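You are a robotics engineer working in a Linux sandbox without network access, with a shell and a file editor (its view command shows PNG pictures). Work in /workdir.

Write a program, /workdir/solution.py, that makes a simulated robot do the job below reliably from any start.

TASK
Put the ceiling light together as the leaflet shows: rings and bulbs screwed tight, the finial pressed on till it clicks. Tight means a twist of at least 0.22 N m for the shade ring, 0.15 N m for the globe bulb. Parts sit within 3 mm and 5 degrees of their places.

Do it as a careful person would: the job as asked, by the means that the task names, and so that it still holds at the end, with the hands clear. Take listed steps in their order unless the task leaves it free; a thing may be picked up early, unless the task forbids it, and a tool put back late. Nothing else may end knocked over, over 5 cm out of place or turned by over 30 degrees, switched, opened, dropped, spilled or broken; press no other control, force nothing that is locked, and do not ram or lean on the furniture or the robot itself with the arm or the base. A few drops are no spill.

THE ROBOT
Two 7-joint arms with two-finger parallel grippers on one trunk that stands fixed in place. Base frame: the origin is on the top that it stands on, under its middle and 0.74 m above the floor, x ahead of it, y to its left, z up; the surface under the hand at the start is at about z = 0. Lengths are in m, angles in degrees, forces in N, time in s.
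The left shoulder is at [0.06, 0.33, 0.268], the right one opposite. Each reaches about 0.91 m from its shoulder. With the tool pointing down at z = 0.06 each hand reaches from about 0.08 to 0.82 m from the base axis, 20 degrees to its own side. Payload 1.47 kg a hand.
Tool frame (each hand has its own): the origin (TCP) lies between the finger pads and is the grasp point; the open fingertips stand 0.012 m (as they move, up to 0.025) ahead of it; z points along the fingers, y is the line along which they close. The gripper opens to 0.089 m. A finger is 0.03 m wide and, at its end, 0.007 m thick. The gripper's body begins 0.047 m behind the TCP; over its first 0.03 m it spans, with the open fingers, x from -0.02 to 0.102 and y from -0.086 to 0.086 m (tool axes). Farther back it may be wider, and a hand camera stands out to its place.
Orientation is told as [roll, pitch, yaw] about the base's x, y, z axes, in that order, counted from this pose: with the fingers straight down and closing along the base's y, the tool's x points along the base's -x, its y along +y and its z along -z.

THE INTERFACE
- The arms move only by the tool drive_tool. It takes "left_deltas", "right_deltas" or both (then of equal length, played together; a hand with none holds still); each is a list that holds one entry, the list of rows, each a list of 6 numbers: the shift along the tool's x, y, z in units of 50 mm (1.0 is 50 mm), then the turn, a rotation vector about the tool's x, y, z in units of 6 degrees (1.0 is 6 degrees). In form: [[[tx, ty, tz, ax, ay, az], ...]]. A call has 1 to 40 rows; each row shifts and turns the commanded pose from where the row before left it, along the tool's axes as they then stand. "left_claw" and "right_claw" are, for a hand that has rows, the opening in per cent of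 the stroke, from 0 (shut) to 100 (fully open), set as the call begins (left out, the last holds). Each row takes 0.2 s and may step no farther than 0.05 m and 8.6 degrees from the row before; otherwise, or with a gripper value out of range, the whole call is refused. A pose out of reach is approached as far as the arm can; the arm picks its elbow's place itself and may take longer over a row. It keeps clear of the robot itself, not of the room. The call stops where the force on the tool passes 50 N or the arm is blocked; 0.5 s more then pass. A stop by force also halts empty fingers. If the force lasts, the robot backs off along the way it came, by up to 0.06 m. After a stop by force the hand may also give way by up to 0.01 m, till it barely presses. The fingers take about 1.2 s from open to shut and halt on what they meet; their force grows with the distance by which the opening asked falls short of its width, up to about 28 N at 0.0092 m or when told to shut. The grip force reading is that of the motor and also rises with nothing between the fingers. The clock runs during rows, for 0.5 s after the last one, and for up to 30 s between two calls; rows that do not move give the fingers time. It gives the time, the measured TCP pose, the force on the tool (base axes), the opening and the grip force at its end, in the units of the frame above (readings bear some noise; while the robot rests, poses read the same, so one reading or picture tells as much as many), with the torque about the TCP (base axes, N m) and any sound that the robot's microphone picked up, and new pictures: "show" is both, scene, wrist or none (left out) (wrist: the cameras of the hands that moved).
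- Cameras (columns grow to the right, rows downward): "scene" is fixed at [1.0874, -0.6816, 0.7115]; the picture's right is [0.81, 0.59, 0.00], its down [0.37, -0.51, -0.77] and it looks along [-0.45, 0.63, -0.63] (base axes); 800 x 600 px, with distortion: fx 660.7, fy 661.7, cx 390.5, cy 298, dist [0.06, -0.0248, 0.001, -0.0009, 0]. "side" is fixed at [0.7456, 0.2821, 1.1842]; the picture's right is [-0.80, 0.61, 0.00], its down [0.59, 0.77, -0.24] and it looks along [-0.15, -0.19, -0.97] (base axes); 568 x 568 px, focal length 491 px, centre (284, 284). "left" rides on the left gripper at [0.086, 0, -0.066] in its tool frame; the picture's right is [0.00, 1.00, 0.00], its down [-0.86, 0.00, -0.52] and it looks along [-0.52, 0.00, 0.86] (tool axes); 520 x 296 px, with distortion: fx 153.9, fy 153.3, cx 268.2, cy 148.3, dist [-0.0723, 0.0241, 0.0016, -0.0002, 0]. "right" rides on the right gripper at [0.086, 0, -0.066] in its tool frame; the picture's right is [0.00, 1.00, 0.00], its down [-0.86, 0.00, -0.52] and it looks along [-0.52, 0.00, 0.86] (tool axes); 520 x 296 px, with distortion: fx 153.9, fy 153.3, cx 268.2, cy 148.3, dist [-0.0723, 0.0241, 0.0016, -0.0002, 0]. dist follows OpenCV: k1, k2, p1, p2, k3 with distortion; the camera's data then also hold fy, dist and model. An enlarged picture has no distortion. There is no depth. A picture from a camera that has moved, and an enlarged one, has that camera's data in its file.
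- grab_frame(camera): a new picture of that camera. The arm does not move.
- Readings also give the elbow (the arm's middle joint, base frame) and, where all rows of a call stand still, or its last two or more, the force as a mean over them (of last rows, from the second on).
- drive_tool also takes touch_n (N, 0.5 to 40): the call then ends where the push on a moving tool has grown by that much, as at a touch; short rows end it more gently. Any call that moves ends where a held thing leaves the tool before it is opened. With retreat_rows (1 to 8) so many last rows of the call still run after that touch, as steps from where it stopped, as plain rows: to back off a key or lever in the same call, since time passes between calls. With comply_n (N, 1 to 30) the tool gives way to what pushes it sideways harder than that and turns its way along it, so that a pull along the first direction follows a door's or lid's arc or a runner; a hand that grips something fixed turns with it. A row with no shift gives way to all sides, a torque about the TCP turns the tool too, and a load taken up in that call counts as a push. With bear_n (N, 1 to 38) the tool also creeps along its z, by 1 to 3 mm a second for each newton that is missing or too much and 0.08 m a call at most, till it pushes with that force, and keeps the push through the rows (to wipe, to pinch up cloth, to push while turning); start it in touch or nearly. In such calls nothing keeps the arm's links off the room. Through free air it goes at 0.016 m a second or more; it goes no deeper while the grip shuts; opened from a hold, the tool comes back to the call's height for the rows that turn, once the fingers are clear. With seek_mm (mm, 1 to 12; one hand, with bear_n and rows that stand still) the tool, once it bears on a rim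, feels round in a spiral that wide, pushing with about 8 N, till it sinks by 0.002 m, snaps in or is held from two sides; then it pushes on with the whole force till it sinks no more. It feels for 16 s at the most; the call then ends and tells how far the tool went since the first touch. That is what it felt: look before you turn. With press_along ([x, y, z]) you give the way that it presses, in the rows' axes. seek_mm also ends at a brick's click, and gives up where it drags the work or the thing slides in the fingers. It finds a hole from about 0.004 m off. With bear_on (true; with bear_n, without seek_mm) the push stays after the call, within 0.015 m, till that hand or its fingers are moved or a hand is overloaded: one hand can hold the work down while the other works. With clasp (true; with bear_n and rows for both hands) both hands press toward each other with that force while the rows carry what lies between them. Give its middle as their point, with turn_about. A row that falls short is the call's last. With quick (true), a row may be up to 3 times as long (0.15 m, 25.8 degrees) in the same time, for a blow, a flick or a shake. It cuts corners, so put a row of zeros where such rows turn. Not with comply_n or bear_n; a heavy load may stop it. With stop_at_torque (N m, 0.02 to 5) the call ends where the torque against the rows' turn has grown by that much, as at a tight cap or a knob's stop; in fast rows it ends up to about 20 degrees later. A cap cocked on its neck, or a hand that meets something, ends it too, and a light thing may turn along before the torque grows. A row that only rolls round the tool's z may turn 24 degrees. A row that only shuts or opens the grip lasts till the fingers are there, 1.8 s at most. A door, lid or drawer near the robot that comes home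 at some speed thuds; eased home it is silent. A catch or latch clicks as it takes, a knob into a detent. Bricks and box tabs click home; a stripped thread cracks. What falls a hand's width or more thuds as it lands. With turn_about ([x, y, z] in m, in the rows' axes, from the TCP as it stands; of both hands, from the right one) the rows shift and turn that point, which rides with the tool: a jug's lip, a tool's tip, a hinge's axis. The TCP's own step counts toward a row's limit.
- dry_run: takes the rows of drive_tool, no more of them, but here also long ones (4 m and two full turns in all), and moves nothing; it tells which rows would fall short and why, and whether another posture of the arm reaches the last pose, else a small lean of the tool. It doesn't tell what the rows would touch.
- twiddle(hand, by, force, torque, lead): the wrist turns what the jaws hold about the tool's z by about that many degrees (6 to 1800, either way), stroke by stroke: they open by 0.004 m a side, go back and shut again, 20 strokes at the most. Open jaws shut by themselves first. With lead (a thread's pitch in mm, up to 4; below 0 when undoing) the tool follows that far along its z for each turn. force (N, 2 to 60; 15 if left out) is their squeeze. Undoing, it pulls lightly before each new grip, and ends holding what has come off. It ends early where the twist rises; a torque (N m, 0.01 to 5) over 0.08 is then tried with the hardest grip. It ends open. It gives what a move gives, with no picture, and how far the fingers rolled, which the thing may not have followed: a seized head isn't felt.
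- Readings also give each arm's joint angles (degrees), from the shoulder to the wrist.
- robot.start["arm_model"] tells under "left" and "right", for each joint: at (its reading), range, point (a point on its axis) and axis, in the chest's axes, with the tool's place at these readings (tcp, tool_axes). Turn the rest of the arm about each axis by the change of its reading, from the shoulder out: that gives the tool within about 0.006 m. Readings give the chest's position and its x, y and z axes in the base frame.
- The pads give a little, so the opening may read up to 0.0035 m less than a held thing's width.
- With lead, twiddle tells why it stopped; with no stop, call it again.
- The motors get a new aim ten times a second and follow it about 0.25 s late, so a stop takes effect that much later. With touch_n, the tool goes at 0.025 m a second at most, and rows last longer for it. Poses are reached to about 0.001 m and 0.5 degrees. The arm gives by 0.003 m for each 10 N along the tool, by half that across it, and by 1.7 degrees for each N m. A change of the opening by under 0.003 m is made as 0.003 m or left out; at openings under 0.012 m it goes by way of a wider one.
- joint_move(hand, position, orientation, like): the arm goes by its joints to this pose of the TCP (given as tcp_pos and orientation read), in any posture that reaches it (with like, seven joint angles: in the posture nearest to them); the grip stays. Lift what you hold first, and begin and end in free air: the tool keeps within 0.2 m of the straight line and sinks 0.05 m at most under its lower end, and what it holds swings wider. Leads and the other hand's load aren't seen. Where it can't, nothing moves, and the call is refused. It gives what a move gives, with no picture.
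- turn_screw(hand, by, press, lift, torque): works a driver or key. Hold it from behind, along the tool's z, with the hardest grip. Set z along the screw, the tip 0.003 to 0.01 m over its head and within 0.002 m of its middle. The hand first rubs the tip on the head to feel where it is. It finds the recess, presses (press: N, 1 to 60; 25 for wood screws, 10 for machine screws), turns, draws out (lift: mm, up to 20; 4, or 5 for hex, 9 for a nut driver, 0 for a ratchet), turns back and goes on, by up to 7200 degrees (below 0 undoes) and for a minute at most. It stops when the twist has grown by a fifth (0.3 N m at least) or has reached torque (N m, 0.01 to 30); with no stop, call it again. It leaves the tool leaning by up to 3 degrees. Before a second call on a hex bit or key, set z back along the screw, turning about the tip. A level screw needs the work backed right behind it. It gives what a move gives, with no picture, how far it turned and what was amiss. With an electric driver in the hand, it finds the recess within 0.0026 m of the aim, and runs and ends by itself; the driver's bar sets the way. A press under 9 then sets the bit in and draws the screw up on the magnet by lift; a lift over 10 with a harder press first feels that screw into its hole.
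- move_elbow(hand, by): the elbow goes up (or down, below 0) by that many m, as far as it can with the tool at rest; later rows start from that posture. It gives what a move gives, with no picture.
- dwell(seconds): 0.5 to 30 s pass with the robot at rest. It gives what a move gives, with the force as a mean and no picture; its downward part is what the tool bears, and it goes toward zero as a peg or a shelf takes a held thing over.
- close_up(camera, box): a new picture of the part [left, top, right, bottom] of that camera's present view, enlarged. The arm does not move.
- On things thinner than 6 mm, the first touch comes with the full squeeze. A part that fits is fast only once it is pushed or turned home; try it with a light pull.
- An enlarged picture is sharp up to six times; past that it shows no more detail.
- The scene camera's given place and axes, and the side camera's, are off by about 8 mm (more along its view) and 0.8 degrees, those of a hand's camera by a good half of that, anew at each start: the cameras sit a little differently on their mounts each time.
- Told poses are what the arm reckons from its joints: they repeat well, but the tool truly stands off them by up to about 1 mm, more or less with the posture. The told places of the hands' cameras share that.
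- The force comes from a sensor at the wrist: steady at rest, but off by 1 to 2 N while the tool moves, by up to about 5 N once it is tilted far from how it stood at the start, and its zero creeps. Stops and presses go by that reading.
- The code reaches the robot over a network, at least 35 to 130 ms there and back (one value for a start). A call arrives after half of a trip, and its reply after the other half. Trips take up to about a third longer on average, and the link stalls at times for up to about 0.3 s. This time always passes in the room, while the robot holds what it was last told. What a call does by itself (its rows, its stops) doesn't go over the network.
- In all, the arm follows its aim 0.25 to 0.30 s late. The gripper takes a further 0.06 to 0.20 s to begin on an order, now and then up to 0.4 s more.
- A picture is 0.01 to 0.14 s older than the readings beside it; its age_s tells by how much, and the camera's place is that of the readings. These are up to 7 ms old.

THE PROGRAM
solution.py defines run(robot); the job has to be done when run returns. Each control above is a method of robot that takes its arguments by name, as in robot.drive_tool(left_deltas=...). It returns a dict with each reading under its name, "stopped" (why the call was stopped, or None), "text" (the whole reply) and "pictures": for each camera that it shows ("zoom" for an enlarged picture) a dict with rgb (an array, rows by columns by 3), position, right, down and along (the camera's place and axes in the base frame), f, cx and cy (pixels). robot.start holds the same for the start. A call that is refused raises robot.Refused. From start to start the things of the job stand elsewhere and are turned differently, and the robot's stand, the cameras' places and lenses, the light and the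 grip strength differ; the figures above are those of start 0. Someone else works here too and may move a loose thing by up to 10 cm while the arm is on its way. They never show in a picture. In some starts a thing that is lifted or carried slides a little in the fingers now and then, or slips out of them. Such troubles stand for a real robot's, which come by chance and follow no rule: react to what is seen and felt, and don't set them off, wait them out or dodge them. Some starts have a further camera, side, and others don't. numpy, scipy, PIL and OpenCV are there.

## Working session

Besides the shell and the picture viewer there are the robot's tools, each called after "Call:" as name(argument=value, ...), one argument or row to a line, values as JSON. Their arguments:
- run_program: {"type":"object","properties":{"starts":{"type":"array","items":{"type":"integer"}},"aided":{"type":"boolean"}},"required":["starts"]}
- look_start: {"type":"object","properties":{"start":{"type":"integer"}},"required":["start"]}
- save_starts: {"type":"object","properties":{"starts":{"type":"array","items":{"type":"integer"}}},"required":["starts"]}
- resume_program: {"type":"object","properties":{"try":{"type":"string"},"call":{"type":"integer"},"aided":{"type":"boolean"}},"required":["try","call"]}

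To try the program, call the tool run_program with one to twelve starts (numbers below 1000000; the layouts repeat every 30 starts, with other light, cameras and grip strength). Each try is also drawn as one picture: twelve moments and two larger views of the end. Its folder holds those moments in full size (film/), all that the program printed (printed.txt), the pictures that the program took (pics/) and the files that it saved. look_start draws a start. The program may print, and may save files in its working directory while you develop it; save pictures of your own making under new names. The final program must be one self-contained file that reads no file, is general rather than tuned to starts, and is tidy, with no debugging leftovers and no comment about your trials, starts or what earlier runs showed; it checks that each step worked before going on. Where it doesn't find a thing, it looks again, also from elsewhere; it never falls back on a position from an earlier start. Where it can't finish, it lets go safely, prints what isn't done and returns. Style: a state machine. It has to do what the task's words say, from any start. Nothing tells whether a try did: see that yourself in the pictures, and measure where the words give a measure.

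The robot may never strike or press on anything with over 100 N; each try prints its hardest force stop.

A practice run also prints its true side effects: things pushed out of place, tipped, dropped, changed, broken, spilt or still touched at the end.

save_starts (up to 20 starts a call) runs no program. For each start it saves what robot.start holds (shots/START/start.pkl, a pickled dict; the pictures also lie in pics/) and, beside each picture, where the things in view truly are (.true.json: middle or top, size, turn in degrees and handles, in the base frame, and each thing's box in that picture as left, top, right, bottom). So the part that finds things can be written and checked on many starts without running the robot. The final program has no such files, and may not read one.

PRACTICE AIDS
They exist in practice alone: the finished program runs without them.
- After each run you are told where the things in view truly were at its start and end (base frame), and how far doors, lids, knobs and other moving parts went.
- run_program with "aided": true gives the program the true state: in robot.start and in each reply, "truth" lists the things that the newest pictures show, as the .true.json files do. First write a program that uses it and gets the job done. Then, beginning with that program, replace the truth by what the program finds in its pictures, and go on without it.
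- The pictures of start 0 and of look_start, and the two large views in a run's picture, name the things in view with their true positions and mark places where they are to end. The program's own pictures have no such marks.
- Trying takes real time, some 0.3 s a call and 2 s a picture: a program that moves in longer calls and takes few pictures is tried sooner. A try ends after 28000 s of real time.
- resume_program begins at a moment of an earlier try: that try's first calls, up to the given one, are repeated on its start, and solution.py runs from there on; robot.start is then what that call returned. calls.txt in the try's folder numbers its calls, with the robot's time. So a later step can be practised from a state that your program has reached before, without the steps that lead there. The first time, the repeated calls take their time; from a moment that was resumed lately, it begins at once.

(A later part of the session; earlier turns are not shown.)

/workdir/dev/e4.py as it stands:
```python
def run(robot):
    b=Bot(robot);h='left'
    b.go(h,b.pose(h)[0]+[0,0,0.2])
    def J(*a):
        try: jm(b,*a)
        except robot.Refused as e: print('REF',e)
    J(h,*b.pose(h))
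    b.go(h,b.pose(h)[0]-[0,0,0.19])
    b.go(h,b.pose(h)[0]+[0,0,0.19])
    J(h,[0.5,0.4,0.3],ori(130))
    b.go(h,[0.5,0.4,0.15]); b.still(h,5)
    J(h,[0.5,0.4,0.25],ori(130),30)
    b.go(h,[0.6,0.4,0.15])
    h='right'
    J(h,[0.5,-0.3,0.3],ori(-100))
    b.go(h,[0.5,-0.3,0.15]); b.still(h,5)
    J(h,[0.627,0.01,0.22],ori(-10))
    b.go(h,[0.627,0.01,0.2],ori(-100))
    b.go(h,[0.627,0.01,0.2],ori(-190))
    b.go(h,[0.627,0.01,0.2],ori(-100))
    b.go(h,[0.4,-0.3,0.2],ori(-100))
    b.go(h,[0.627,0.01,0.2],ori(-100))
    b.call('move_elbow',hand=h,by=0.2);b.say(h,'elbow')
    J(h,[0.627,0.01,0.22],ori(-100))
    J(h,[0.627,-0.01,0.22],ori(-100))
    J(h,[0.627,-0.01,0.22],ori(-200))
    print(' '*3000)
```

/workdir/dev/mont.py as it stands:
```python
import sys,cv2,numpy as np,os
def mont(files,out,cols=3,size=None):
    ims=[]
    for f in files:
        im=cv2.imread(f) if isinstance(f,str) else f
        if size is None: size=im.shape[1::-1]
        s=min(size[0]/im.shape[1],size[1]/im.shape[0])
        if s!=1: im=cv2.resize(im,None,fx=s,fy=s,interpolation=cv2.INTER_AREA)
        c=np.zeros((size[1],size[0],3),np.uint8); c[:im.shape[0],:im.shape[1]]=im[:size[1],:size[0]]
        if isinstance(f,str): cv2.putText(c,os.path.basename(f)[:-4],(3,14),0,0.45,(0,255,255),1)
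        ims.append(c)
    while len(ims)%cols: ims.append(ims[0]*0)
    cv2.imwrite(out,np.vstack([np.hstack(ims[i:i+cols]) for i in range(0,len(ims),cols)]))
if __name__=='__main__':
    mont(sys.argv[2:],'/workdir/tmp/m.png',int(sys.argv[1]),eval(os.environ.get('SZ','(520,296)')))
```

View /workdir/tmp/m.png

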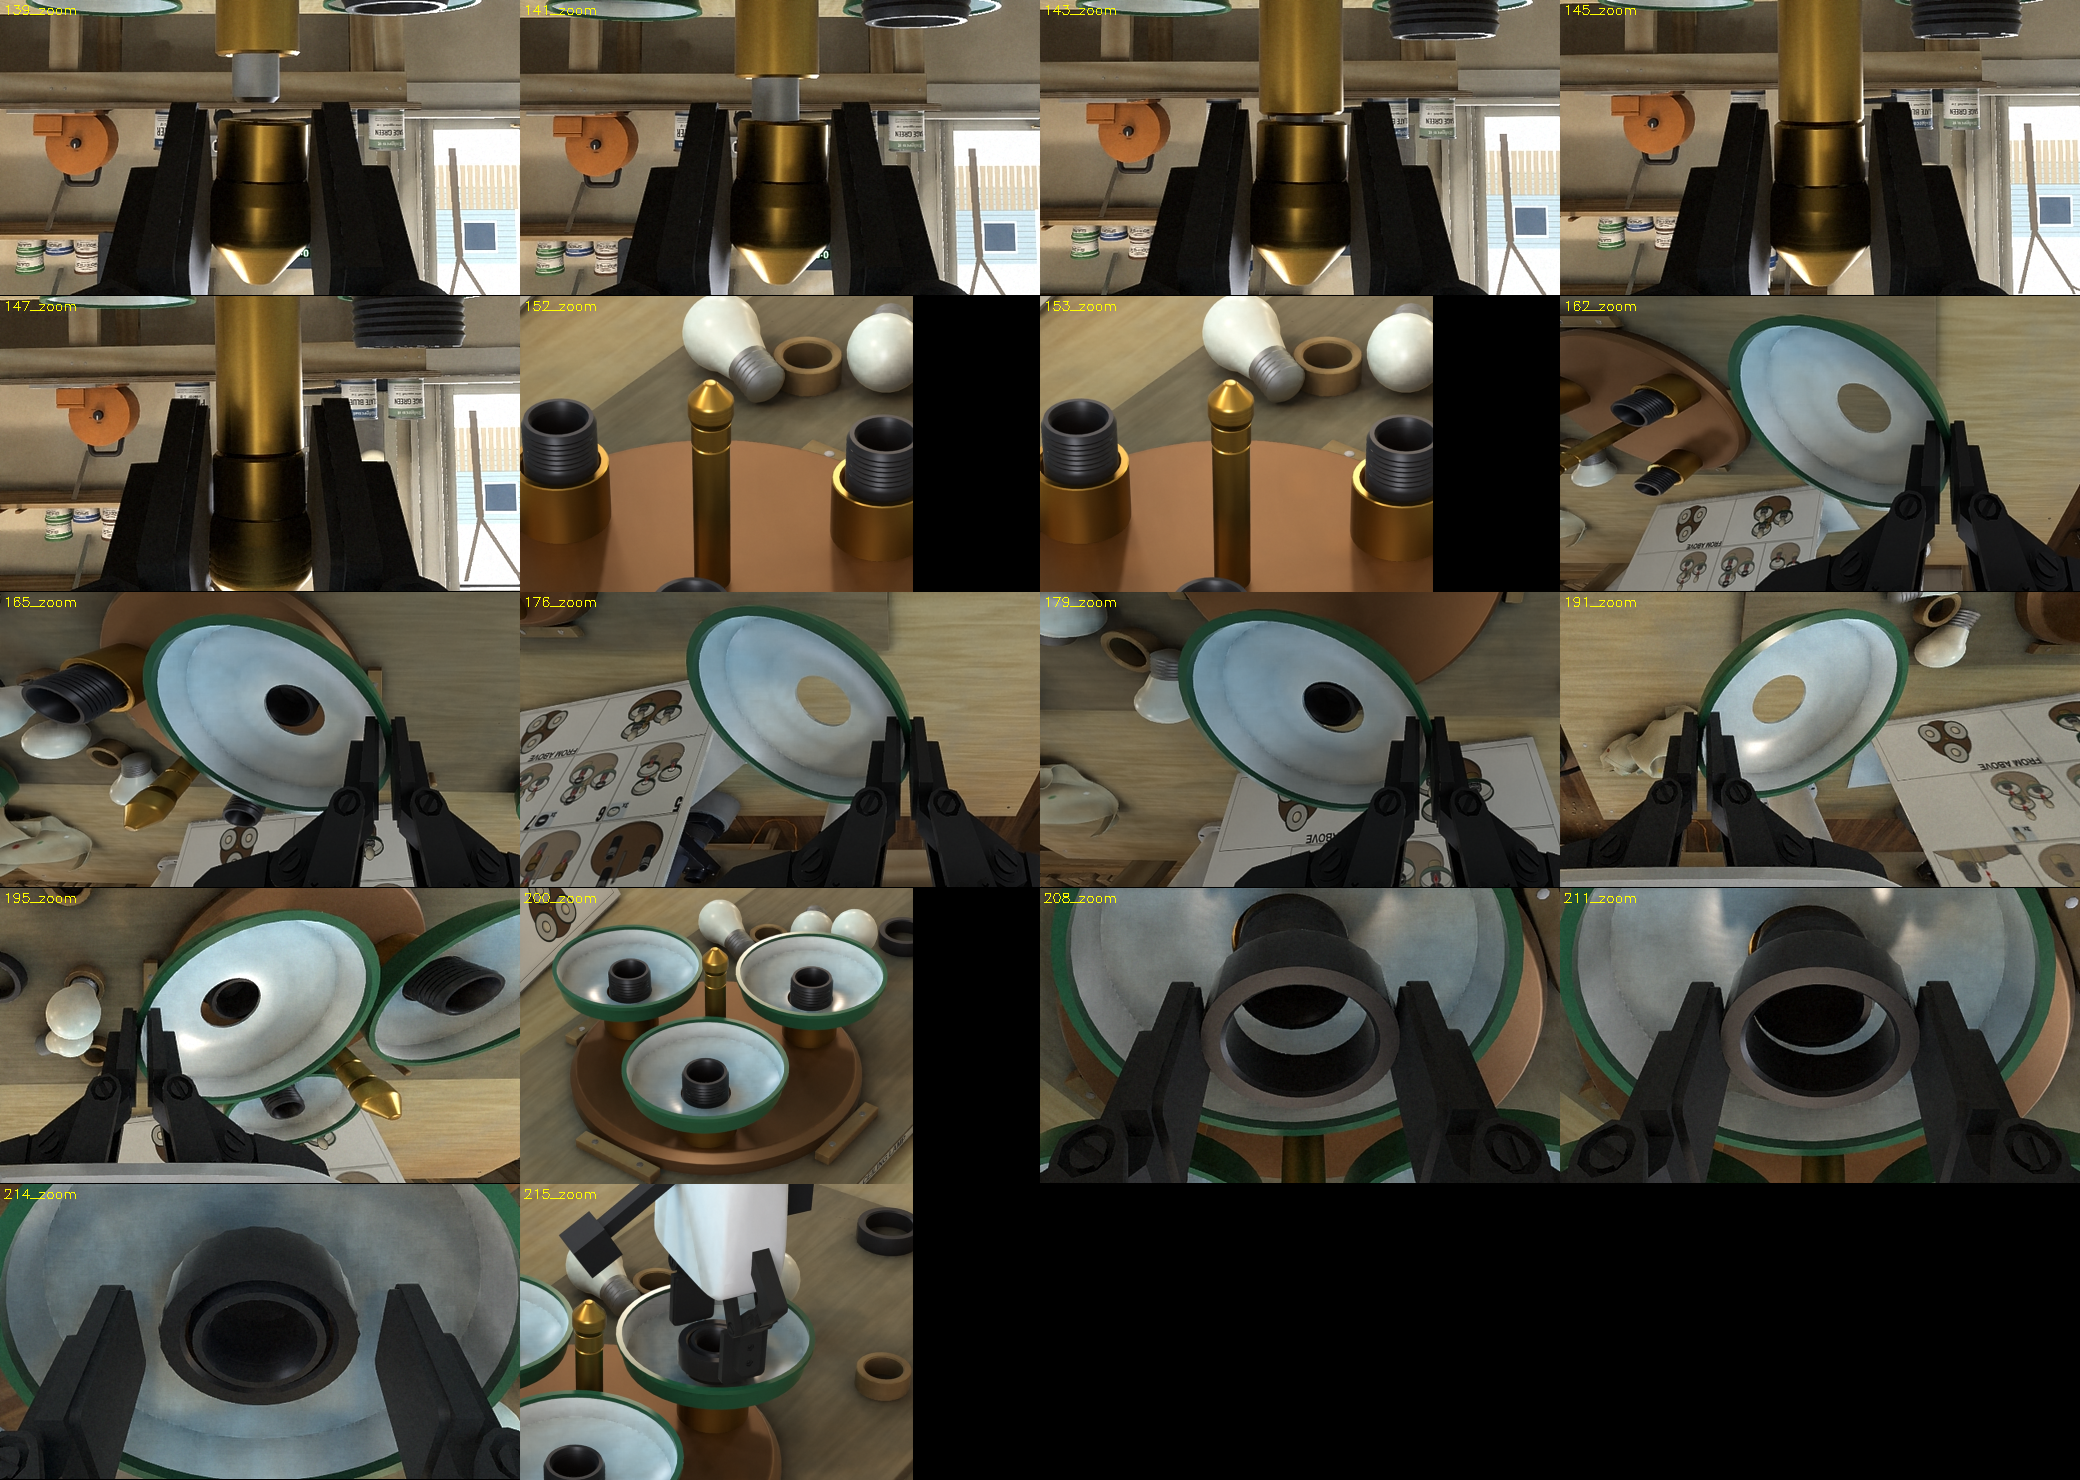

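```bash
cd /workdir && grep -n -i "finial" dev/e*.py | cut -c1-160; sed -n 1,22p dev/e5.py | cut -c1-200; grep -n "40" dev/e4.py | cut -c1-200; cat > dev/g6.py <<'EOF'
exec(open('/workdir/dev/lib.py').read())
d='runs/009_start0/pics/'
ims=[]
for f,cam,p in (('139_zoom.png','left',[.55,.03,.128]),('152_zoom.png','scene',[.55,.03,.114])):
    im=cv2.imread(d+f); print(json.load(open(d+f[:-4]+'.json')))
    im=(255*(im/255.)**0.6).astype(np.uint8)
    im=im[90:296,170:360] if cam=='left' else im[150:356,290:480]
    im=cv2.resize(im,None,fx=4,fy=4,interpolation=cv2.INTER_CUBIC)
    for k in range(0,830,40): im[k:k+1,::4]=(255,255,0); im[::4,k:k+1]=(255,255,0)
    ims.append(im)
mont(ims,'tmp/m.png',2)
EOF
python3 dev/g6.py
```

```text
dev/e3.py:18:    # finial: tip heading -102; camera toward the foot => yaw=-102 (=258)
dev/e3.py:29:    tr(b.inhand(h,0.025,(0,0,0.02)),'finial')
dev/e3.py:36:    tr(b.inhand(h,0.03,(0.005,0,0.025)),'finial');b.zoom('scene',top,0.07)
dev/e5.py:23:    tr(b.inhand(h,0.03,(0.005,0,0.025)),'finial')
dev/e5.py:26:    tr(b.inhand(h,0.03,(0.005,0,0.025)),'finial')
dev/e5.py:28:    tr(b.inhand(h,0.03,(0.005,0,0.025)),'finial')
dev/e5.py:31:        tr(b.inhand(h,0.03,(0.005,0,0.025)),'finial')
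dev/e5.py:36:    tr(b.zoom('scene',top,0.07),'finial')
def run(robot):
    b=Bot(robot);h='right'
    R=ori(-165);p=(0.627,0.01);s=SOCK[0]+[0,-0.0005,0]
    jm(b,h,[*p,0.2],ori(-195)); R=ori(-195)
    R=ori(-110);jm(b,h,[*p,0.2],R)
    b.go(h,[*p,0.075],R,step=0.02,claw=68)
    b.still(h,1,claw=0)
    b.go(h,[*p,0.2],R)
    R=ori(-160);jm(b,h,s+[0,0,0.18],R)
    b.go(h,s+[0,0,0.143],R,rest=2)
    b.still(h,2,bear_n=6,seek_mm=4)
    b.still(h,1,claw=72)
    b.go(h,s+[0,0,0.2],R)
    jm(b,h,[0.45,-0.35,0.25],R)
    h='left'
    loc=np.array([-0.010,0,tip(0.022)-0.008])
    R2=ori(270,-53)
    top=np.array([0.55,0.0292,0.124])
    g2=top+[0,0,0.02+0.004]-R2@loc
    b.go(h,b.pose(h)[0]+[0,0,0.15])
    jm(b,h,g2+[0,0,0.08],R2)
    b.go(h,g2,R2,step=0.02,rest=2)
{'position': [0.5507, 0.1532, 0.1202], 'right': [1.0, -0.0047, -0.0021], 'down': [0.0016, -0.1045, 0.9945], 'along': [-0.0048, -0.9945, -0.1045], 'f': 587.9, 'cx': 262.6, 'cy': 39.6, 'age_s': 0.021}
{'position': [1.0874, -0.6816, 0.7115], 'right': [0.8095, 0.5871, 0.0], 'down': [0.3725, -0.5137, -0.7729], 'along': [-0.4538, 0.6257, -0.6345], 'f': 4531.0, 'cx': 478.5, 'cy': 779.7, 'age_s': 0.096}
```

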